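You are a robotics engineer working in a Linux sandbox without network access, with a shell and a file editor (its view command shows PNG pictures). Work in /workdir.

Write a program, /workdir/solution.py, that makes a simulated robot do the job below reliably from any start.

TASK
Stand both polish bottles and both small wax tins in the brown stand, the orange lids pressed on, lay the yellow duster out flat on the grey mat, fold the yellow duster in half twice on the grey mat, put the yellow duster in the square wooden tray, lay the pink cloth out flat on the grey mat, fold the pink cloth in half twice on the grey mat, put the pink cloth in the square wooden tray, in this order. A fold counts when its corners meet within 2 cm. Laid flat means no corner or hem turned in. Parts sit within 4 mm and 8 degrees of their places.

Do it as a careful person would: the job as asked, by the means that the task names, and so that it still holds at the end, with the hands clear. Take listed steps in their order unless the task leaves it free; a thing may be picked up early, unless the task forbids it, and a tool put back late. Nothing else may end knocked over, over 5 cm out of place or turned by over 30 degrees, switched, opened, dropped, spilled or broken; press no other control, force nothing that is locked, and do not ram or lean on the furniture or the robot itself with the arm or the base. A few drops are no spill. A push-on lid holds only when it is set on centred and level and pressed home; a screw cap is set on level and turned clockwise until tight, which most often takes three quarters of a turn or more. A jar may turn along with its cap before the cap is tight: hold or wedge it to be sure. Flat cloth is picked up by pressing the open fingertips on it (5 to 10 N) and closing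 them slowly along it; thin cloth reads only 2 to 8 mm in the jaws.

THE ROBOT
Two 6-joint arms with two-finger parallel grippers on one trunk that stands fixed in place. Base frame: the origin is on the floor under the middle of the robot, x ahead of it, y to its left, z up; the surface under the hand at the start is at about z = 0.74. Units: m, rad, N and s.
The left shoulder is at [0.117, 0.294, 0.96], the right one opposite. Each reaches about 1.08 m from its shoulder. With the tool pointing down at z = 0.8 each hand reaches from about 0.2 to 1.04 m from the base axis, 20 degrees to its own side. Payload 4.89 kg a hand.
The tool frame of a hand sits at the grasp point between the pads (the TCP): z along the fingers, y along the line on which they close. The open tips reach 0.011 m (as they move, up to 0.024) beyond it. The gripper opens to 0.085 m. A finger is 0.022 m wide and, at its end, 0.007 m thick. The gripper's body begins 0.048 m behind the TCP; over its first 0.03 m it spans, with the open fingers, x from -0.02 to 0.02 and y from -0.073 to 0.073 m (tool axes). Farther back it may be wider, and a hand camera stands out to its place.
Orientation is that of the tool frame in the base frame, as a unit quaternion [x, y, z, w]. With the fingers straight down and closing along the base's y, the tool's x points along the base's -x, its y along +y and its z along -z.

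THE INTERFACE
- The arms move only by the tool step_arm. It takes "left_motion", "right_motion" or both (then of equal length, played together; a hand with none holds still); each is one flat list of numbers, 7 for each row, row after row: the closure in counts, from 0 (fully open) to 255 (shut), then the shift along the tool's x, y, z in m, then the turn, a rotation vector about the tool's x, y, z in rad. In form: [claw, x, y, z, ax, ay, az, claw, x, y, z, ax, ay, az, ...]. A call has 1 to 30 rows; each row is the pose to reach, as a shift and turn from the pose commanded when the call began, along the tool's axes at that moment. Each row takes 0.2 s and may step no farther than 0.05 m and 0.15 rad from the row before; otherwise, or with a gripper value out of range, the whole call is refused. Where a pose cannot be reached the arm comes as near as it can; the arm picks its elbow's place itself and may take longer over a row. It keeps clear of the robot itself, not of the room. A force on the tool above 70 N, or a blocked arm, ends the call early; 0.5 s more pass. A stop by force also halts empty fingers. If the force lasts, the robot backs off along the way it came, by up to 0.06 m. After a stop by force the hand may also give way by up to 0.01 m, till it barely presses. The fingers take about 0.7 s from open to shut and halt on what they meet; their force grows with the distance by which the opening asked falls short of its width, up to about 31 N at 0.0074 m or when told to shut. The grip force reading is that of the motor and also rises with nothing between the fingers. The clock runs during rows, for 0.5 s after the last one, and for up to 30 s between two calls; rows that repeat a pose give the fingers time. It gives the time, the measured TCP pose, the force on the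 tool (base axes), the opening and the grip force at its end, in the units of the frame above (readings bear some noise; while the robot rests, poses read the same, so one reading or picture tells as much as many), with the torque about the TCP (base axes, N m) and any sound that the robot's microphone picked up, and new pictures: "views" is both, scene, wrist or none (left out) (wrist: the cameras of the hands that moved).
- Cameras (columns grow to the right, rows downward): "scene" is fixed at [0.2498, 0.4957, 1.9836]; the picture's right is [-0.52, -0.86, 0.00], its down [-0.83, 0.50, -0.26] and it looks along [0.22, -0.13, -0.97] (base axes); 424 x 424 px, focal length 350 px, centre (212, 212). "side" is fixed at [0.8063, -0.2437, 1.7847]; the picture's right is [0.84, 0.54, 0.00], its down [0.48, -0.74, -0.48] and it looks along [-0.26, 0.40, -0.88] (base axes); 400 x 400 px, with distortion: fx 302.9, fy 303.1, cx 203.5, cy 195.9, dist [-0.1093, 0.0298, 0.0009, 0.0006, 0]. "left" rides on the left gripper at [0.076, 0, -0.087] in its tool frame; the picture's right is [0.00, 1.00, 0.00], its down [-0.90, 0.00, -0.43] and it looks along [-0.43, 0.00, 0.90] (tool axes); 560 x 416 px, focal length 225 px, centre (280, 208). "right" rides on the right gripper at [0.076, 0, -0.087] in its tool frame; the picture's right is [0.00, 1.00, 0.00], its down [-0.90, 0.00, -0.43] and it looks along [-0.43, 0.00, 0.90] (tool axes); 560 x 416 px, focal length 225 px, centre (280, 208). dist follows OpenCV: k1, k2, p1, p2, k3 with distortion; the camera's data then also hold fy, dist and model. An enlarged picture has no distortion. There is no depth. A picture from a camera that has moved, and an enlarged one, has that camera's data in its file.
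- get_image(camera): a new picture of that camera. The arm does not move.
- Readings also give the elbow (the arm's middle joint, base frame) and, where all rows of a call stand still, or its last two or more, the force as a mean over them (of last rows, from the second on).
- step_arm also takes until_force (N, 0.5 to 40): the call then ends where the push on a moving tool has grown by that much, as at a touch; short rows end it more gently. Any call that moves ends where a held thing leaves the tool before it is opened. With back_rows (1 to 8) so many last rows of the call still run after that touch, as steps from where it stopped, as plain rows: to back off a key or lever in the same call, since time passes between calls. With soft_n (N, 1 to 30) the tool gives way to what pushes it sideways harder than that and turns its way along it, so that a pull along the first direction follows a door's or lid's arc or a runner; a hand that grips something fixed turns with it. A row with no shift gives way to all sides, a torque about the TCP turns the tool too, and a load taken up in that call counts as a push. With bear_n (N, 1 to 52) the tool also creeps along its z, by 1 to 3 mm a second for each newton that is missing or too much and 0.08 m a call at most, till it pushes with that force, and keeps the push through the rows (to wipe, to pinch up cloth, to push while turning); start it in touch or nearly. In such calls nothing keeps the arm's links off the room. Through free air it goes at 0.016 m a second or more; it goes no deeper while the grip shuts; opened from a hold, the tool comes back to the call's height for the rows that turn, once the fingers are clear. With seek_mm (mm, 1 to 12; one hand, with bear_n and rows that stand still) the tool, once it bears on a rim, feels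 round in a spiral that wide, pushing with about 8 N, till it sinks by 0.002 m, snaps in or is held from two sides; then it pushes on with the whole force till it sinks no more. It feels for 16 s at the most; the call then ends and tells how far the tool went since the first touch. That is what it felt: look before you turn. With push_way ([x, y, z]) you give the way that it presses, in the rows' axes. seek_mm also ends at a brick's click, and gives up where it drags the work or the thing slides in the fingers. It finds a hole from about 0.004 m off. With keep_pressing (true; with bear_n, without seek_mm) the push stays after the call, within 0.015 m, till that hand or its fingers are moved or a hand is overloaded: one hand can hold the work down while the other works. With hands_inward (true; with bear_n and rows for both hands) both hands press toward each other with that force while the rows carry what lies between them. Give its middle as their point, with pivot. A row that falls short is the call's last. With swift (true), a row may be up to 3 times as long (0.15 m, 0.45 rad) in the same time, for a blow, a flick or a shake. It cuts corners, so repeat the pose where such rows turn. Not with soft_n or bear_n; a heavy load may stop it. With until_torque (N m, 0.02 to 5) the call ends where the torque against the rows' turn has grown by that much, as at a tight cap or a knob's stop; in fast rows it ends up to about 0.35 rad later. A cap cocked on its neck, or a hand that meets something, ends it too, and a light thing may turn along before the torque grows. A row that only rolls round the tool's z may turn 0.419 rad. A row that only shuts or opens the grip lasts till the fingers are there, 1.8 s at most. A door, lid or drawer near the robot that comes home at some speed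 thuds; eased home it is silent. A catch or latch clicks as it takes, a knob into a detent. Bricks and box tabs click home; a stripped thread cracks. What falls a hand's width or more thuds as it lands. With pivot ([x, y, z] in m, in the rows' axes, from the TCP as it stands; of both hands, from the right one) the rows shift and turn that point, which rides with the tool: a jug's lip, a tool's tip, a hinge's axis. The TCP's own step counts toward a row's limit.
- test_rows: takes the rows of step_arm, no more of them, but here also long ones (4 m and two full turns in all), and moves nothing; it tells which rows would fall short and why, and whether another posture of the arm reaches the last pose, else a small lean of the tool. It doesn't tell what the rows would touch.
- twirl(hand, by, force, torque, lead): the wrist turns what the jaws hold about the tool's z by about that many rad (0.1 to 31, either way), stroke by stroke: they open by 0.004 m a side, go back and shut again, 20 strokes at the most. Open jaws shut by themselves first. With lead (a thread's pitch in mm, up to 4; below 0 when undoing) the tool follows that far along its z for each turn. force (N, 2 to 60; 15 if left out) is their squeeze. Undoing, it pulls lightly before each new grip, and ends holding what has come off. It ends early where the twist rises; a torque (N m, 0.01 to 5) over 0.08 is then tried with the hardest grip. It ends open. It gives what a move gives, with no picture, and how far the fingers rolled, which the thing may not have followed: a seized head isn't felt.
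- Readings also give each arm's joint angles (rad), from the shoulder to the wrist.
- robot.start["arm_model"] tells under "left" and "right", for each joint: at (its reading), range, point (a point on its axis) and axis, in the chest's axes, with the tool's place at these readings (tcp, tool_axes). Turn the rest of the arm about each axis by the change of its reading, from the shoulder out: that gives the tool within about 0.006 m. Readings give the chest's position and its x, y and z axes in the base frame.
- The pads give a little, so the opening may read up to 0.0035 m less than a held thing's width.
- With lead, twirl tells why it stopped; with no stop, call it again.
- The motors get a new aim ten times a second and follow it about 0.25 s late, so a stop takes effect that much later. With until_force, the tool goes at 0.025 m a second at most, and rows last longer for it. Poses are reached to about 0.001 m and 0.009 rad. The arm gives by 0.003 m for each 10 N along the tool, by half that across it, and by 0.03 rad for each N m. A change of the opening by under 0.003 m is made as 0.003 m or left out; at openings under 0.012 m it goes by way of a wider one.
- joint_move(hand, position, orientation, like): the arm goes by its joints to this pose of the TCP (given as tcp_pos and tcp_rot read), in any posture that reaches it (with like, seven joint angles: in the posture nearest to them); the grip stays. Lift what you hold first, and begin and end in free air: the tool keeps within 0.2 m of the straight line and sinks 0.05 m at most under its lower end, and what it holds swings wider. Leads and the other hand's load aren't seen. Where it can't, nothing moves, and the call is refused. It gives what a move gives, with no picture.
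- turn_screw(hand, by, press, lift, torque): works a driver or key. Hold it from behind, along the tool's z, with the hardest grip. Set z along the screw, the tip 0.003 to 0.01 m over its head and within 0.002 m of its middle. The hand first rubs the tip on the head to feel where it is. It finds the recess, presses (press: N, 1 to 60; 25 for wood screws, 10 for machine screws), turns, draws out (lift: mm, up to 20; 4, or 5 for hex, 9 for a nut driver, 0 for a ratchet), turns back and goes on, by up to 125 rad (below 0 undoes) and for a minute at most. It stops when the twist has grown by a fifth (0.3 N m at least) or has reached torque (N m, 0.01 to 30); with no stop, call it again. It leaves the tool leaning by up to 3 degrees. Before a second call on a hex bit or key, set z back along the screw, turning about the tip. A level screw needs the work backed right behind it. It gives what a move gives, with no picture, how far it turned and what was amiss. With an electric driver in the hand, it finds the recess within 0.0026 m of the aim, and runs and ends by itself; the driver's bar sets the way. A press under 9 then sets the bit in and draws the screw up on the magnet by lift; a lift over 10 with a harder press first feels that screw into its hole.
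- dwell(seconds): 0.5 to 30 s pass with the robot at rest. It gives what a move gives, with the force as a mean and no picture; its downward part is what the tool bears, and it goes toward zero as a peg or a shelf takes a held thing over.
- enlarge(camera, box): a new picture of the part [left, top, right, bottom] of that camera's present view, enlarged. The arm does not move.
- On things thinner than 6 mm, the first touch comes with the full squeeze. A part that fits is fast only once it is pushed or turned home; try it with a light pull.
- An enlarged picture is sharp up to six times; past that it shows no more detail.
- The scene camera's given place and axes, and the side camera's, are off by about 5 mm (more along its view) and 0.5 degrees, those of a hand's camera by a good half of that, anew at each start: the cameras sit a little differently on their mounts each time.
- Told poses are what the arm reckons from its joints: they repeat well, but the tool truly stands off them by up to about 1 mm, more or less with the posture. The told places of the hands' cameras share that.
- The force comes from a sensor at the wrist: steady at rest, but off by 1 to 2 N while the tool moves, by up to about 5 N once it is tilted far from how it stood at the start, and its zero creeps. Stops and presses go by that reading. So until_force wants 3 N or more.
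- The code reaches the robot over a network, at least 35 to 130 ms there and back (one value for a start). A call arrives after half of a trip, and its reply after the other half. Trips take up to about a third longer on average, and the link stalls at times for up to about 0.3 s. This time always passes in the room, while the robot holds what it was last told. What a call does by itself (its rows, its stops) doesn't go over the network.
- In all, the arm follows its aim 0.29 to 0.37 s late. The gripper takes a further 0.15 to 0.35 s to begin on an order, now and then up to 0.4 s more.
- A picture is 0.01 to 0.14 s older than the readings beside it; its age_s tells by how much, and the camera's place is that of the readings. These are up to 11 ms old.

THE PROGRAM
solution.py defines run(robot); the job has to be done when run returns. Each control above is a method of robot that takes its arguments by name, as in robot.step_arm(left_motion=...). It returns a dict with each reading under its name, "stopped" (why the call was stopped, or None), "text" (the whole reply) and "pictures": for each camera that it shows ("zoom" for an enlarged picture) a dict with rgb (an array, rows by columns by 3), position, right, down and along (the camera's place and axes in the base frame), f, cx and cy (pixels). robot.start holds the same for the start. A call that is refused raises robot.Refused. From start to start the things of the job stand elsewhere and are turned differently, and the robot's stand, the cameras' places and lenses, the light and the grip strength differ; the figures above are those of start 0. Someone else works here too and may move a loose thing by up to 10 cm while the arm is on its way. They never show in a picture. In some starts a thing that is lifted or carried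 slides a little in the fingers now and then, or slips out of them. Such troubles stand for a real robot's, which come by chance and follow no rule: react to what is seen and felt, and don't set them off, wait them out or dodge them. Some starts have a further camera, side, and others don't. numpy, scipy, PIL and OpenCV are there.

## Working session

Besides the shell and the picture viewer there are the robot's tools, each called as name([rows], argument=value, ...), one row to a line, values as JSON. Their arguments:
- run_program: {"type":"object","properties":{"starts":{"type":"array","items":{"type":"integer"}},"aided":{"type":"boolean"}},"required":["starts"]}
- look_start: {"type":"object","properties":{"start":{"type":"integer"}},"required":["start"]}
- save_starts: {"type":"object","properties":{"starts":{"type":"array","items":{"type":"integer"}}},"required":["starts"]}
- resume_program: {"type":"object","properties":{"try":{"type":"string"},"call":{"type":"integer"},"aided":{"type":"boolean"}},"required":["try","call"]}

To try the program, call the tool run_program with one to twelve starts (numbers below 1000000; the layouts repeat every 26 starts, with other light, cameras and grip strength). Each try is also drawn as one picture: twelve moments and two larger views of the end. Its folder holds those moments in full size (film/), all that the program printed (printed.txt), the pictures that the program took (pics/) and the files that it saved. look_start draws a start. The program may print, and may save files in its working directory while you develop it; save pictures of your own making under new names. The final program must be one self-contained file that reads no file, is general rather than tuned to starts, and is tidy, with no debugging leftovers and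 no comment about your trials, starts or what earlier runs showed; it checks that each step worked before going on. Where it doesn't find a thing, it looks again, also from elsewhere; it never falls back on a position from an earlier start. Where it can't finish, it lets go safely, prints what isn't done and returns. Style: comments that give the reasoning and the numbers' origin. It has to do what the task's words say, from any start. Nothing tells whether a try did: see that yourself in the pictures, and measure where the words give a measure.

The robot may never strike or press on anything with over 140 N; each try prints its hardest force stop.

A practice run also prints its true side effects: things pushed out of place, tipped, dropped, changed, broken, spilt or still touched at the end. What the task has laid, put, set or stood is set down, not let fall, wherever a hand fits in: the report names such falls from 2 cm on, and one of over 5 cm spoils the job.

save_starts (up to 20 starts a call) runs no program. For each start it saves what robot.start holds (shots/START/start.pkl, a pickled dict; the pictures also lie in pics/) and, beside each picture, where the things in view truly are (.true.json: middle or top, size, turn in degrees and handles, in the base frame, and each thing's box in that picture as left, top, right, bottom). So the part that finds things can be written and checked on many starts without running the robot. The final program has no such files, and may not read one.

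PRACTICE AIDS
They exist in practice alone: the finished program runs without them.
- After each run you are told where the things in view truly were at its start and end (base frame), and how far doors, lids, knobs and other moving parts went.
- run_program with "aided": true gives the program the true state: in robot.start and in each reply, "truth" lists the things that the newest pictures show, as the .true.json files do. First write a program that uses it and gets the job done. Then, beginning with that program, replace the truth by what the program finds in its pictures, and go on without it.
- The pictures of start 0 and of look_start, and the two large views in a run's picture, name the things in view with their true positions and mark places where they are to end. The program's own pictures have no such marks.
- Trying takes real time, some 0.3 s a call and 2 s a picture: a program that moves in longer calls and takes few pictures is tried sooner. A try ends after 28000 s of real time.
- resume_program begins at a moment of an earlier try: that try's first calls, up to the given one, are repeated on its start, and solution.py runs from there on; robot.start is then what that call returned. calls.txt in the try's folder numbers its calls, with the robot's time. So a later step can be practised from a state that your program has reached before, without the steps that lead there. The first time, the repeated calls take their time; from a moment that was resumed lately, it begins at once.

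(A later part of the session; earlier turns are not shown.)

```bash
cd /workdir; cat src/00_head.py src/10_arms.py; cat build.sh dev.sh tmp/go2.sh exp/lab.py
```

```text
"""Polish stand and cloth folding for a two-armed robot.

The job: stand two bottles and two tins in the stand and press the lids on; then, for each of two
cloths, lay it flat on the mat, fold it twice and put it in the tray.

Everything is measured with the hand cameras, which are first calibrated on the mat's grain. Each
step is a loop of look, act and look again, so a slip or a moved thing only costs another round.
Lengths are in m, angles in rad, forces in N, all in the base frame unless said otherwise.
"""
import itertools
import pickle  # dev
import re
import time  # dev
from contextlib import suppress
from dataclasses import dataclass
from functools import cached_property

import cv2
import numpy as np
from scipy.optimize import least_squares
from scipy.spatial.transform import Rotation

np.set_printoptions(precision=4, suppress=True, linewidth=200)  # dev
_LOG = open('log.txt', 'w')  # dev
_T0 = time.time()  # dev
def note(*a): _LOG.write(' '.join(str(x) for x in a) + '\n'); _LOG.flush()  # dev

LEFT, RIGHT = 'left', 'right'
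HANDS = (LEFT, RIGHT)
SIDE = {LEFT: 1, RIGHT: -1}

# The bench, which stands square to the robot. Its place is found anew at each start.
TABLE_Z = 0.740
MAT_Z = TABLE_Z + 0.002
MAT_HALF = np.array([0.275, 0.25])
BENCH = np.array([[-0.305, -0.585], [0.325, 0.585]])    # its corners, from the middle of the mat
WALLS = BENCH[1] + 0.01             # the back wall and the left wall

JAW = 0.085                         # full opening


class Trouble(Exception):
    """A move or a step did not go as planned; the caller looks again and decides."""


def unit(v):
    return np.asarray(v, float) / (np.linalg.norm(v) + 1e-12)


def way(angle):
    """The level unit vector at this angle from the x axis."""
    return np.array([np.cos(angle), np.sin(angle)])


def bearing(v):
    return np.arctan2(v[1], v[0])


def across(v):
    """v turned a quarter turn to the left."""
    return np.array([-v[1], v[0]])


def turned(v, angle):
    return np.cos(angle) * np.asarray(v) + np.sin(angle) * across(v)


def wrap(angle, period=2 * np.pi):
    return (angle + period / 2) % period - period / 2


def dist(a, b):
    return float(np.linalg.norm(np.asarray(a) - np.asarray(b)))


# ---------------------------------------------------------------------------------------------
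# Arm geometry
#
# A pose is six numbers: x, y, z, yaw, lean_x, lean_y. The tool points down, is turned by yaw and
# then leaned so that the fingers point along the lean vector by its length in rad. At yaw 0 the
# jaws close along y and the camera is on the robot's side. Straight blends of such poses never
# wind the wrist past its stop, as blends of quaternions might.
# ---------------------------------------------------------------------------------------------
DOWN = np.diag([-1.0, 1.0, -1.0])
# Link lengths, read off robot.start["arm_model"].
SHOULDER = {hand: np.array([0.06, 0.42 * SIDE[hand], 0.96]) for hand in HANDS}
UPPER_ARM, FOREARM, INSET, WRIST, TOOL = 0.425, 0.392, 0.134, 0.0997, 0.2422
SPAN = (0.23, 0.803)    # shoulder to wrist: clear of the shoulder, and 2 % short of a straight arm
ROLL_LIMIT = 2.95       # the last joint stops at 3.05
# Balls (x, y, z, radius; tool axes) that cover fingers, knuckles, body, camera, cable box, wrist.
TOOL_BALLS = np.array([[0, 0, -0.01, 0.022], [0, 0.025, -0.055, 0.03], [0, -0.025, -0.055, 0.03],
                       [0, 0, -0.10, 0.043], [0.085, 0, -0.11, 0.035], [-0.05, 0, -0.11, 0.033],
                       [0, 0, -0.15, 0.045], [0, 0, -0.20, 0.045], [0, 0, -0.242, 0.05],
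                       [0, 0, -0.275, 0.045]])


def pose(xy, z, yaw=0.0, lean=(0.0, 0.0)):
    return np.array([xy[0], xy[1], z, yaw, lean[0], lean[1]], float)


def raised(q, by):
    return q + np.array([0, 0, by, 0, 0, 0])


def shifted(poses, xy):
    return np.asarray(poses) + np.r_[xy, 0, 0, 0, 0]


def at_height(q, z):
    return raised(q, z - q[2])


def frames(poses):
    """The tool's axes (as columns) for each pose."""
    q = np.atleast_2d(poses)
    zero = np.zeros(len(q))
    lean = Rotation.from_rotvec(np.column_stack([q[:, 5], -q[:, 4], zero]))
    return (lean * Rotation.from_rotvec(np.column_stack([zero, zero, q[:, 3]]))).as_matrix() @ DOWN


def posed(place, axes, rough_yaw):
    """The pose with this place and these axes; rough_yaw settles which whole turn it is in."""
    lean = unit(axes[:2, 2]) * np.arccos(np.clip(-axes[2, 2], -1, 1))
    level = Rotation.from_rotvec([-lean[1], lean[0], 0]).apply(axes[:, 0])
    return pose(place, place[2], rough_yaw + wrap(bearing(-level) - rough_yaw), lean)


def tipped(q, lean):
    """The pose with a further lean on top of its own."""
    return posed(q[:3], Rotation.from_rotvec([lean[1], -lean[0], 0]).as_matrix() @ frames(q)[0], q[3])


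def heading(hand, xy):
    """Bearing of the arm's plane when its wrist is over xy; the wrist sits INSET off that plane."""
    d = np.asarray(xy)[..., :2] - SHOULDER[hand][:2]
    inset = np.arcsin(np.minimum(1, INSET / np.linalg.norm(d, axis=-1)))
    return np.arctan2(d[..., 1], d[..., 0]) + SIDE[hand] * inset


class Posture:
    """Elbow-up inverse kinematics for a list of poses, with the arm as a chain of balls."""
    RADII = np.r_[TOOL_BALLS[:, 3], [0.047] * 11, [0.068] * 3, [0.062] * 5, 0.08]

    def __init__(self, hand, poses):
        self.shoulder = SHOULDER[hand]
        self.q = q = np.atleast_2d(poses)
        self.axes = axes = frames(q)
        self.wrist = q[:, :3] - TOOL * axes[:, :, 2]
        psi = heading(hand, self.wrist)
        self.ahead = np.column_stack([np.cos(psi), np.sin(psi), 0 * psi])
        normal = np.column_stack([-np.sin(psi), np.cos(psi), 0 * psi])
        self.outward = SIDE[hand] * normal
        link = np.cross(axes[:, :, 2], normal)
        self.link = link / np.linalg.norm(link, axis=1, keepdims=True)
        self.reach = self.wrist - WRIST * self.link + INSET * self.outward - self.shoulder
        self.span = np.linalg.norm(self.reach, axis=1)
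        self.rough_roll = psi - q[:, 3]

    @cached_property
    def roll(self):
        x, z = self.axes[:, :, 0], self.axes[:, :, 2]
        roll = np.arctan2(np.sum(np.cross(x, self.link) * z, axis=1), -np.sum(self.link * x, axis=1))
        return self.rough_roll + wrap(roll - self.rough_roll)

    @cached_property
    def centres(self):
        """Of the balls: tool, two wrist links, forearm, elbow, upper arm and the shoulder's cap."""
        bend = (UPPER_ARM ** 2 + self.span ** 2 - FOREARM ** 2) / (2 * UPPER_ARM * self.span)
        rise = np.arctan2(self.reach[:, 2], np.sum(self.reach * self.ahead, axis=1)) + np.arccos(np.clip(bend, -1, 1))
        upper = UPPER_ARM * (np.cos(rise)[:, None] * self.ahead + np.sin(rise)[:, None] * [0, 0, 1])
        elbow = self.shoulder + upper
        balls = [self.q[:, :3] + self.axes @ ball[:3] for ball in TOOL_BALLS]
        balls += [self.wrist - t * self.link for t in (0.05, 0.1, 0.125)]
        balls += [self.wrist - WRIST * self.link + t * self.outward for t in (0.06, 0.12, 0.16)]
        balls += [elbow + t * (self.reach - upper) for t in (0.17, 0.33, 0.5, 0.67, 0.83)]
        balls += [elbow - t * self.outward for t in (0.0, 0.08, 0.15)]
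        balls += [elbow - INSET * self.outward - t * upper for t in (0.2, 0.4, 0.6, 0.8, 1.0)]
        return np.stack(balls + [self.shoulder - (INSET + 0.03) * self.outward], axis=1)

    def in_reach(self):
        return (self.span > SPAN[0]) & (self.span < SPAN[1]) & (np.abs(self.roll) < ROLL_LIMIT)

    def room(self, corner, boxes=()):
        """Clearance to the two walls that meet at corner, to boxes and, fingers aside, to the bench."""
        gaps = [(corner - self.centres[:, :, :2]).min(axis=2) - self.RADII,
                self.centres[:, 3:, 2] - self.RADII[3:] - TABLE_Z]
        for low, high in boxes:
            outside = np.maximum(np.maximum(low - self.centres, self.centres - high), 0)
            gaps.append(np.linalg.norm(outside, axis=2) - self.RADII)
        return np.hstack(gaps).min(axis=1)

    def gap_to(self, other):
        """Clearance to the other arm, pose by pose (either may hold a single pose)."""
        d = np.linalg.norm(self.centres[:, :, None] - other.centres[:, None], axis=-1)
        return (d - self.RADII[:, None] - self.RADII).min(axis=(1, 2))


def tip_reach(gap):
    """How far the fingertips reach beyond the TCP: they swing on links of 0.057."""
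    return np.sqrt(0.057 ** 2 - (gap / 2 - 0.006) ** 2) - 0.0327


def backed(poses, by):
    """The poses drawn back along the fingers: from where the tips are to be to where the TCP is."""
    q = np.array(poses, float)
    q[..., :3] -= by * frames(q)[:, :, 2].reshape(q[..., :3].shape)
    return q


def within_reach(hand, poses, back=0.0):
    """The poses, each leaned along the arm by the least angle that brings it into reach.

    With back, they give a point that far beyond the TCP, and the TCP's poses are returned.
    """
    q = np.array(np.atleast_2d(poses), float)
    ahead = way(heading(hand, q)).T
    for _ in range(45):
        span = Posture(hand, backed(q, back)).span
        step = 0.02 * ((span > SPAN[1] - 0.003).astype(float) - (span < SPAN[0] + 0.003))
        if not step.any():
            break
        q[:, 4:6] += step[:, None] * ahead
    return backed(q if np.ndim(poses) == 2 else q[0], back)


def blend(paths, step=0.045):
    """Fills in waypoints, for all hands alike, till each step is short enough for one row."""
    paths = {hand: np.array(path, float) for hand, path in paths.items()}
    dense = {hand: [] for hand in paths}
    for i in range(1, len(next(iter(paths.values())))):
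        count = 1
        for path in paths.values():
            d = path[i] - path[i - 1]
            turn = abs(d[3]) + np.hypot(d[4], d[5])
            count = max(count, int(np.ceil(max(np.linalg.norm(d[:3]) / step, turn / 0.14))))
        for hand, path in paths.items():
            dense[hand] += list(np.linspace(path[i - 1], path[i], count + 1)[1:])
    return {hand: np.array(rows) for hand, rows in dense.items()}


def thin_out(path, step):
    """Waypoints along the same path, evenly spaced; a radian of turn counts as 0.15 m."""
    path = np.array(path)
    run = np.r_[0, np.cumsum(np.linalg.norm(np.diff(path[:, :4], axis=0) * [1, 1, 1, 0.15], axis=1))]
    marks = np.linspace(0, run[-1], int(run[-1] / step) + 2)
    return np.column_stack([np.interp(marks, run, column) for column in path.T])
#!/bin/bash
# ./build.sh exp/x.py : dev build with that main;  ./build.sh dev : real main with logs;  ./build.sh final
cd /workdir
case "$1" in
 final) cat src/*.py | grep -v '# dev$' | python3 -c "
import sys,re
s=sys.stdin.read(); s=re.sub(r'\n{4,}','\n\n\n',s); print(s.rstrip())" > solution.py ;;
 dev) cat src/*.py > solution.py ;;
 *) cat src/*.py "$@" > solution.py ;;
esac
python3 -m py_compile solution.py && cp solution.py tmp/sol.py
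#!/bin/bash
# ./dev.sh "noparts=1, limit=1800"
cd /workdir; echo "V.update($1)" > tmp/v.py; ./build.sh tmp/v.py
#!/bin/bash
# go2.sh exp/x.py "dict(...)" run
cd /workdir; (cat exp/h1.py $1; echo "P = $2") > tmp/x.py; python3 tmp/mkd.py ${3:-053_start131} tmp/x.py


class Lab:
    """Experiments from a resumed state, with one hand watching from the side."""
    def __init__(self, robot, pkl, fabric, place):
        self.rig = rig = Rig(robot)
        rig.mount, rig.grey, rig.mat = pickle.loads(pkl)
        rig.corner = rig.mat + WALLS
        for h in HANDS: rig.opening[h] = min(JAW, rig.gap(h))
        st = rig.mat + [-0.015, -0.411]
        rig.keep_clear_of('stand', st, way(np.pi / 2), STAND_HALF, SEAT[LID] + LID.height)
        rig.keep_clear_of('bottles', st + [0, -0.07], way(np.pi / 2), (0.05, 0.02), SEAT[BOTTLE] + BOTTLE.height)
        self.hands = Hands(rig); self.tray = Tray(rig); self.tray.along = way(np.pi / 2)
        self.c = Cloth(rig, self.hands, self.tray, fabric); self.c.place = np.array(place)
        self.n = 0; self.eye = None

    def watch(self, hand, xy, d, far=0.2):
        self.eye, self.at = hand, np.r_[xy, MAT_Z + 0.02]
        psi = heading(hand, xy - far * d)
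        q = pose(xy - far * d, 0.80, psi + wrap(bearing(d) - psi), 0.35 * d)
        try:
            self.rig.travel({hand: q}, JAW, floor=0.86)
        except Trouble as e:
            note('no watch', e)

    def snap(self, tag, half=0.07, at=None):
        rig, h = self.rig, self.eye
        if h is None: return
        axes = rig.axes(h)
        local = ((self.at if at is None else at) - rig.state[h + '_tcp_pos'] - axes @ CAMERA_AT) @ (axes @ CAMERA_AXES.T)
        u, v = 225 * local[:2] / local[2] + [280, 208]; r = 225 * half / local[2]
        box = [max(u - r, 0), max(v - 0.74 * r, 0), min(u + r, 559), min(v + 0.74 * r, 415)]
        im = rig.look(h, box).rgb[::-1, ::-1, ::-1].copy()
        t = next((t for t in rig.truth or [] if t['name'] == self.c.fabric.name), None)
        cv2.putText(im, tag, (5, 20), 0, 0.7, (255, 255, 255), 2)
        cv2.imwrite('snap_%02d.png' % self.n, im); self.n += 1
        c = t and np.array(t['own_corners'])
        note('snap', tag, rig.state['time'], [(round(rig.gap(x), 4), self.hands.tips(x)[:3].round(4), rig.force(x)) for x in HANDS if x != h][0], t and ((c - c[0] * [1, 1, 0] - [0, 0, MAT_Z]) * 1000).round().astype(int).tolist())

    def pinch(self, hand, grip, yaw, force=6, snaps=True):
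        rig, hands = self.rig, self.hands
        q = pose(grip.xy, MAT_Z, yaw, grip.tilt * grip.inward)
        rig.travel({hand: within_reach(hand, raised(q, 0.06), TIPS)}, grip.gap, floor=0.86)
        hands.go({hand: raised(q, 0.035)})
        hands.press({hand: q}, force)
        if snaps: self.snap('pressed')
        shares = np.linspace(0, 1, int(grip.gap / 0.004) + 1)[1:]
        base = rig.pose(hand)
        for part in np.array_split(shares, 2 if snaps else 1):
            rig.move({hand: [np.r_[shifted(at_height(base, rig.pose(hand)[2]), t * (grip.held - grip.xy)), (1 - t) * grip.gap] for t in part]}, bear_n=force)
            if snaps: self.snap('closing')
        hands.go({hand: [raised(hands.tips(hand), z) for z in (0.004, 0.008, 0.012, 0.025)]})
        self.snap('lifted')

    def release(self, hand, pull, gap=0.014, back=0.045):
        rig, hands = self.rig, self.hands
        self.snap('laid')
        rig.move({hand: raised(rig.pose(hand), 0.004)}, gap, despite_loss=True)
        self.snap('opened')
        q = rig.pose(hand)
        rig.move({hand: [shifted(raised(q, 0.004), back * pull), shifted(raised(q, 0.03), (back + 0.02) * pull)]}, step=0.008, despite_loss=True)
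        self.snap('gone')
        rig.withdraw([hand], 0.08)
        self.snap('later')

    def eyes(self, tag, hands=HANDS):
        for h in hands:
            im = self.rig.look(h, [130, 90, 430, 312]).rgb[:, :, ::-1].copy()
            cv2.putText(im, tag + ' ' + h[0], (5, 20), 0, 0.7, (255, 255, 255), 2)
            cv2.imwrite('snap_%02d.png' % self.n, im); self.n += 1
        self.tell(tag)

    def tell(self, tag):
        rig = self.rig
        t = next((t for t in rig.truth or [] if t['name'] == self.c.fabric.name), None)
        c = t and np.array(t['own_corners'])
        note('snap', tag, rig.state['time'], [round(rig.gap(x), 4) for x in HANDS], t and ((c - c[0] * [1, 1, 0] - [0, 0, MAT_Z]) * 1000).round().astype(int).tolist())

    def halve(self, scan, points, along, length, bias, gap=0.036, only=None):
        """centre-lift by two points; the leading half is longer by 2*bias"""
        c = self.c
        def options():
            for sense in (1, -1):
                grips = [Grip(p - sense * bias * along, along, gap) for p in points]
                for handicap, plan in c.hangs_by_two(grips, length - 0.015, dist(*points), 0.08):
                    if way(bearing(plan.pull) - plan.turn) @ along * sense > 0 and (only is None or (plan.pull @ only > 0.9 and abs(plan.turn) < 0.7)):
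                        yield handicap, plan
        plan = self.hands.easiest(options())
        note('HALVE', plan.pull.round(2), round(plan.turn, 2), {h: q.round(3) for h, q in plan.starts.items()})
        c.show(scan, plan)
        return plan

    def do(self, plan, look=True, pinch=None):
        rig, hands, c = self.rig, self.hands, self.c
        hs = list(plan.starts)
        if pinch: pinch(plan)
        else: hands.pinch(plan)
        if look: self.eyes('lifted', hs)
        hands.go(plan.up, 0.03)
        if look: self.eyes('up', hs)
        hands.go(plan.down, 0.03)
        if look: self.eyes('laid', hs)
        rig.set_gap(hs, max(g.gap for g in plan.grips.values()), despite_loss=True)
        rig.withdraw(hs, 0.09)
        c.place = np.mean([p[-1][:2] for p in plan.down.values()], axis=0) - 0.075 * plan.pull

    def shut(self, plan, force=6):
        rig, hands = self.rig, self.hands
        gap = max(g.gap for g in plan.grips.values())
        hands.press(plan.starts, force)
        rig.move({h: [np.r_[shifted(rig.pose(h), t * (g.held - g.xy)), (1 - t) * gap] for t in (0.33, 0.67, 1)] for h, g in plan.grips.items()}, bear_n=force)
        hands.go({h: [raised(hands.tips(h), z) for z in (0.004, 0.008, 0.012, 0.025)] for h in plan.starts})

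    def carry(self, scan, grip, length, pull, centre, roll=0.0, side=None, eye=LEFT):
        """right hand alone; roll leans the tool about the closing line toward `side`"""
        rig, hands, c = self.rig, self.hands, self.c
        drag = 0.06
        plan = hands.easiest(hands.hangs({RIGHT: grip}, length, 0, centre - (length / 2 + drag) * pull, pull, drag))
        note('CARRY', plan.pull.round(2), round(plan.turn, 2), plan.starts[RIGHT].round(3), plan.down[RIGHT][-1].round(3))
        c.show(scan, plan)
        hands.hover(plan, grip.gap)
        hands.press(plan.starts, 6); self.eyes('pressed', [RIGHT])
        self.shut(plan); self.eyes('lifted', [RIGHT])
        hands.go(plan.up, 0.03); self.eyes('up', [RIGHT])
        self.far_eye('up', hands.tips(RIGHT)[:3] - [0, 0, 0.08])
        hands.go(plan.down, 0.03); self.eyes('laid', [RIGHT])
        rig.set_gap([RIGHT], grip.gap, despite_loss=True)
        rig.withdraw([RIGHT], 0.09)
        c.place = centre

    def far_eye(self, tag, at, hand=LEFT):
        rig = self.rig
        d = unit(at[:2] - rig.pose(hand)[:2])
        psi = heading(hand, at[:2] - 0.26 * d)
        try:
            rig.travel({hand: within_reach(hand, pose(at[:2] - 0.26 * d, 0.84, psi + wrap(bearing(d) - psi), 0.9 * d))}, JAW, floor=0.86)
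        except Trouble as e:
            note('no watch', e); return
        self.eye = hand
        self.snap(tag, 0.15, at)
        rig.travel({hand: rig.park(hand)}, JAW)
```

```bash
cd /workdir; cat src/30_rig.py; grep -n "FOLD1" -B2 runs/063_start157/log.txt | cut -c1-200; grep -n "FOLD1" -B2 runs/063_start149/log.txt | cut -c1-200|head -4; grep -n "21[0-9]\.\|22[0-9]\." runs/063_start157/calls.txt | head -30 | cut -c1-100
```

```text
# ---------------------------------------------------------------------------------------------
# The robot: moves, looks and what it has learnt about its cameras and the bench
# ---------------------------------------------------------------------------------------------
TRAVEL_Z = 0.93     # the fingertips clear the bottles in the stand (0.84) by 6 cm


class Rig:
    def __init__(self, robot):
        self.robot = robot
        self.state = robot.start
        self.opening = {hand: JAW for hand in HANDS}
        self.mount = {hand: np.zeros(6) for hand in HANDS}
        self.grey = {}      # the mat's colour as each hand's camera sees it
        self.pressed = False
        self.snaps = 0
        self.caution = 0.0  # more room that is asked for after the robot has balked at a free move
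        self.mat = None
        self.corner = np.array([np.inf, np.inf])    # where the two walls meet
        self.boxes = {}     # things to keep clear of, each as its lowest and its highest corner

    # ----- readings

    def axes(self, hand):
        return Rotation.from_quat(self.state[hand + '_tcp_rot']).as_matrix()

    def pose(self, hand):
        place = np.array(self.state[hand + '_tcp_pos'])
        return posed(place, self.axes(hand), heading(hand, place) + SIDE[hand] * self.state[hand + '_joint angles'][6])

    def gap(self, hand):
        return self.state[hand + '_finger_gap']

    def force(self, hand):
        return np.array(self.state.get(hand + '_mean force', self.state[hand + '_wrist_force']))

    def on_bench(self, xy, margin=0.0):
        return np.all((BENCH[0] - margin < xy - self.mat) & (xy - self.mat < BENCH[1] + margin), axis=-1)

    # ----- moving

    def clearance(self, paths, resting=None):
        """The least room to walls, bench and other arm along dense paths; below 0 if out of reach.
        A hand with no path stays where it is, or at its resting pose if one is given."""
        poses = {**(resting or {hand: self.pose(hand) for hand in HANDS}), **paths}
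        arms = {hand: Posture(hand, poses[hand]) for hand in HANDS}
        if not all(arms[hand].in_reach().all() for hand in paths):
            return -1.0
        return min([arms[LEFT].gap_to(arms[RIGHT]).min()]
                   + [arms[hand].room(self.corner, self.boxes.values()).min() for hand in paths])

    def move(self, paths, gap=None, step=0.045, hold=0, despite_loss=False, **options):
        """Takes each hand through its waypoints and returns why it stopped, if asked to stop.

        A waypoint is a pose, or a pose with the opening as a seventh number. gap is an opening to
        go to on the way to the first waypoint, hold a number of rows to stand still at the end.
        With despite_loss the move goes on to its end even if a held thing leaves the fingers.
        """
        full = {}
        for hand, path in paths.items():
            full[hand] = [np.r_[self.pose(hand), self.opening[hand]]]
            for q in np.atleast_2d(path) if np.ndim(path[0]) == 0 else path:
                opening = q[6] if len(q) > 6 else full[hand][-1][6] if gap is None else gap
                full[hand].append(np.r_[q[:6], opening])
            full[hand] += full[hand][-1:] * hold
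        rows = blend(full, step)
        while len(next(iter(rows.values()))):
            ends = {hand: rows[hand][:30][-1] for hand in rows}
            shift = max(dist(self.pose(hand)[:3], ends[hand][:3]) for hand in rows)
            motions = {hand + '_motion': self._rows(hand, rows[hand][:30]) for hand in rows}
            try:
                self.state = self.robot.step_arm(**motions, **options)
            except self.robot.Refused as refusal:
                raise Trouble(str(refusal)) from refusal
            ex = [l for l in self.state['text'].split('\n') if not l.startswith(('time', 'left_', 'right_', 'chest', 'left joints', 'right joints', 'pictures')) and 'changed by as much' not in l]  # dev
            if ex: note('  !!', self.state['time'], ex)  # dev
            self.opening.update({hand: ends[hand][6] for hand in rows})
            self.snaps += any('snap' in line for line in self.state['text'].split('\n') if 'heard' in line)
            stopped = self.state['stopped']
            if stopped and 'as much as was asked' in stopped:
                return stopped
            lost = stopped and despite_loss and re.search(r'row (\d+).*left the tool', stopped)
            if stopped and not lost:
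                raise Trouble(stopped)
            # A press leaves the hand's aim up to 2 cm under its place, so the next lift ends low.
            limit = 0.03 if self.pressed else 0.012
            self.pressed = 'bear_n' in options or (self.pressed and shift < 0.01)
            if not (self.pressed or lost) and any(dist(self.pose(hand)[:3], ends[hand][:3]) > limit for hand in rows):
                raise Trouble('a hand fell short of its pose')
            done = int(lost[1]) - 1 if lost else 30
            rows = blend({hand: [np.r_[self.pose(hand), self.opening[hand]], *rows[hand][done:]] for hand in rows}, 0.049)
        return None

    def _rows(self, hand, poses):
        """Poses as step_arm rows: shifts and turns from the present pose, in the tool's axes."""
        axes = self.axes(hand)
        shift = (poses[:, :3] - self.state[hand + '_tcp_pos']) @ axes
        turn = Rotation.from_matrix(axes.T @ frames(poses)).as_rotvec()
        closure = np.clip(255 * (1 - poses[:, 6] / JAW), 0, 255)
        return np.column_stack([closure, shift, turn]).ravel().tolist()

    def set_gap(self, hands, gap, **options):
        return self.move({hand: self.pose(hand) for hand in hands}, gap, **options)

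    def withdraw(self, hands, by):
        """Takes empty hands straight up. Leaving a pressed thing can be told as its loss, which is no matter."""
        self.move({hand: within_reach(hand, [raised(self.pose(hand), z) for z in (by / 2, by)]) for hand in hands},
                  despite_loss=True)

    def keep_clear_of(self, name, middle, along, half, top):
        """Notes a box on the bench, with 15 mm to spare for the open fingers."""
        extent = np.abs(along) * half[0] + np.abs(across(along)) * half[1] + 0.015
        self.boxes[name] = (np.r_[middle - extent, 0], np.r_[middle + extent, top + 0.015])

    @staticmethod
    def route(starts, goals, floor):
        """Dense paths to the goals that rise to floor first and come down from it last."""
        paths = {}
        for hand, goal in goals.items():
            here = starts[hand]
            far = dist(here[:2], goal[:2]) > 0.02 or abs(here[3] - goal[3]) > 0.2
            low = floor if far else 0
            paths[hand] = [here, at_height(here, max(here[2], low)), at_height(goal, max(goal[2], low)), goal]
        dense = blend(paths)
        moving = np.any([np.abs(np.diff(np.vstack([paths[hand][0], dense[hand]]), axis=0)).max(axis=1) > 1e-6
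                         for hand in goals], axis=0)
        moving[-1] = True
        return {hand: within_reach(hand, dense[hand][moving]) for hand in goals}

    def travel(self, goals, gap=None, floor=TRAVEL_Z, hold=0):
        """Free moves to the goals: together if there is room, else in turn, higher up or by way of the parks."""
        def orders(aims):
            singly = [{hand: aims[hand]} for hand in aims]
            return [[aims], singly, singly[::-1]][:2 * len(aims) - 1]

        self.get_clear()
        best = (-0.015, None)       # the balls stand out from the true arm by more than that
        detours = [[]] + orders({hand: self.park(hand) for hand in HANDS})
        if len(goals) == 2:
            # The hands turn while they are still well apart.
            apart = 0.13 * unit(goals[LEFT][:2] - goals[RIGHT][:2])
            wide = {hand: within_reach(hand, shifted(raised(goals[hand], 0.05), SIDE[hand] * apart)) for hand in HANDS}
            detours += [detour + order for detour in detours[:2] for order in orders(wide)]
        for detour, height, order in itertools.product(detours, (floor, 1.02), orders(goals)):
            here, legs, room = {hand: self.pose(hand) for hand in HANDS}, [], np.inf
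            for aims in detour + order:
                legs.append(self.route(here, aims, height))
                room = min(room, self.clearance(legs[-1], here))
                here.update({hand: path[-1] for hand, path in legs[-1].items()})
            best = max(best, (room, legs), key=lambda option: option[0])
            if room > 0.005 + self.caution:
                break
        if best[1] is None:
            raise Trouble('there is no clear way for the hands')
        if best[0] < 0.005 or len(best[1]) > 1: note('  travel', round(best[0], 3), len(best[1]))  # dev
        try:
            for paths in best[1]:
                self.move(paths, gap, 0.049, hold)
        except Trouble:
            self.caution += 0.02
            self.get_clear()
            raise
        self.caution = max(0.0, self.caution - 0.005)

    def get_clear(self):
        """Steps out of a tight spot, from which no free move would pass the test."""
        barred = set()
        for _ in range(6):
            here = {hand: self.pose(hand) for hand in HANDS}
            if not -1 < self.clearance(here) < 0.003 + self.caution:
                return
            steps = {(hand, k): within_reach(hand, shifted(raised(here[hand], 0.02), 0.03 * way(k * np.pi / 4)))
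                     for hand in HANDS for k in range(8) if (hand, k) not in barred}
            hand, k = max(steps, key=lambda key: self.clearance({**here, key[0]: steps[key]}))
            note('  getclear', self.clearance(here), hand, k)  # dev
            try:
                self.move({hand: steps[hand, k]})
            except Trouble:
                barred.add((hand, k))

    def park(self, hand):
        """A pose high up at the hand's own side of the mat, out of the other's way."""
        xy = np.array([0.5, 0.42 * SIDE[hand]]) if self.mat is None else np.array(
            [min(self.mat[0] - 0.05, 0.62), self.mat[1] + (0.36 if hand == LEFT else -0.45)])
        return within_reach(hand, pose(xy, 1.05, heading(hand, xy)))

    # ----- looking

    def look(self, hand, box=None):
        """A picture from a hand's camera, enlarged to the pixel box if one is given."""
        if box is None:
            reply = self.robot.get_image(camera=hand)
        else:
            reply = self.robot.enlarge(camera=hand, box=[int(round(n)) for n in box])
        self.truth = reply.get('truth')  # dev
        return View(reply['pictures'][hand if box is None else 'zoom'], self.mount[hand])

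    def look_at(self, hand, centre, half, z=MAT_Z):
        """An enlarged picture of the box round centre, from where the hand stands."""
        axes = self.axes(hand)
        camera = axes @ CAMERA_AXES.T
        local = np.array([[*(centre + half * np.array(signs)), z] for signs in itertools.product((-1, 1), repeat=2)])
        local = (local - self.state[hand + '_tcp_pos'] - axes @ CAMERA_AT) @ camera
        if hand not in self.robot.start.setdefault('pictures', {}): self.robot.start['pictures'][hand] = self.look(hand).picture  # dev
        told = self.robot.start['pictures'][hand]
        pixels = told['f'] * local[:, :2] / np.maximum(local[:, 2:], 0.02) + [told['cx'], told['cy']]
        size = np.array(told['rgb'].shape[1::-1])
        low = np.clip(pixels.min(axis=0), 0, size - 60)
        return self.look(hand, [*low, *np.clip(pixels.max(axis=0), low + 60, size)])

    def vantage(self, hand, centre, height, yaw=0.0, offset=(0, 0)):
        """The pose that puts the camera this high over centre, which it sees above the fingers.
        Near a wall the hand keeps off and looks on from the side."""
        q = pose(centre, MAT_Z + height - 0.087, yaw)
        for _ in range(4):
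            axes = frames(q)[0]
            sight = axes @ CLEAR_SIGHT
            camera = np.r_[centre + np.asarray(offset), MAT_Z] + sight * height / sight[2]
            goal = np.r_[camera - axes @ CAMERA_AT, q[3:]]
            reached = within_reach(hand, goal)
            q = np.r_[goal[:4], (goal[4:] + reached[4:]) / 2]
        for _ in range(4):
            arm = Posture(hand, reached)
            room = (self.corner - arm.centres[0, :, :2] - arm.RADII[:, None]).min(axis=0)
            reached[:2] -= np.clip(0.02 - room, 0, 0.1)
        return within_reach(hand, reached)

    # ----- getting to know the place

    def survey(self):
        """Finds the mat, calibrates both hand cameras on it and takes its grey as their white."""
        start = self.robot.start['pictures']
        views = [View(start[name], self.mount.get(name)) for name in ('scene', *HANDS) if name in start]
        self.mat = find_mat(views)
        for hand in HANDS:
            if self.mat is None:
                self.travel({hand: raised(self.pose(hand), 0.12)}, JAW, hold=1)
                views.append(self.look(hand))
                self.mat = find_mat(views)
        if self.mat is None:
            raise Trouble('the mat was not found')
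        self.corner = self.mat + WALLS
        for hand in HANDS:
            self.travel({h: self.park(h) for h in HANDS if h != hand})
            views = self.calibrate(hand)
            if hand == LEFT:
                self.travel({LEFT: self.vantage(LEFT, self.mat - [0.05, 0], 0.5)}, hold=1)
                closer = find_mat([self.look(LEFT)] + views)
                if closer is not None and dist(closer, self.mat) < 0.04:
                    self.mat, self.corner = closer, closer + WALLS

    def calibrate(self, hand):
        # The part of the mat nearest to the arm, but not so near that the arm is cramped.
        spot = np.clip(SHOULDER[hand][:2] + [0.5, 0], self.mat - MAT_HALF + 0.13, self.mat + MAT_HALF - 0.13)
        psi = heading(hand, spot)
        # Turns reveal the camera's offset, shifts its roll and height, two heights its tilt.
        stations = [(0.30, -1.2, (0, 0)), (0.20, -0.5, (0, 0.03)), (0.20, 0.5, (0, -0.03)),
                    (0.30, 1.2, (0, 0)), (0.32, 0, (-0.05, 0.07)), (0.32, 0, (-0.05, -0.07))]
        pictures = []
        for _ in range(2):
            for height, turn, offset in stations:
                goal = self.vantage(hand, spot, height, psi + turn, offset)
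                if self.clearance({hand: goal}) > 0.01:
                    self.travel({hand: goal}, JAW, floor=0.85, hold=2)
                    pictures.append(self.look(hand).picture)
            fit = fit_mount(pictures, self.mat)
            if fit is not None and fit[1] < 0.0006:
                self.mount[hand] = fit[0]
                break
            spot = spot + 0.05 * unit(self.mat - spot)
        pickle.dump((pictures, self.mat), open('cal_%s.pkl' % hand, 'wb'))  # dev
        views = [View(p, self.mount[hand]) for p in pictures]
        patch = Grid(spot, 0.06, 0.004)
        self.grey[hand] = np.median([patch.draw(v, v.rgb, MAT_Z) for v in views], axis=(0, 1, 2))
        return views

40-scan y 4 215.3 507 area 0.0914 open 1.00 e1 294 e2 430 [1.0, 0.65, 0.79, 0.97] [[0.813, 0.312, 0.743], [0.522, 0.307, 0.743], [0.519, -0.002, 0.743], [0.813, 0.002, 0.747]]
41-  plans 240 0.46
42:FOLD1 span 0.23 [-0. -1.] -0.01 [array([-0.  ,  0.02]), array([-0.  ,  0.02])]
39-scan y 4 201.2 517 area 0.0915 open 0.99 e1 294 e2 432 [0.99, 0.81, 0.84, 0.57] [[0.413, 0.138, 0.743], [0.707, 0.146, 0.743], [0.707, 0.455, 0.749], [0.421, 0.444, 0.753]]
40-  plans 240 0.8
41:FOLD1 span 0.224 [-0. -1.] -0.02 [array([-0.2 ,  0.02]), array([0.2 , 0.02])]
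--
101:101 211.5 s step_arm
102:102 211.5 s enlarge
103:103 213.4 s step_arm
104:104 213.4 s enlarge
105:105 215.3 s step_arm
106:106 215.3 s enlarge
107:107 219.2 s step_arm
108:108 220.3 s step_arm
109:109 223.3 s step_arm
110:110 224.6 s step_arm
111:111 224.7 s enlarge
112:112 227.7 s step_arm
113:113 229.2 s step_arm
114:114 229.2 s enlarge
```

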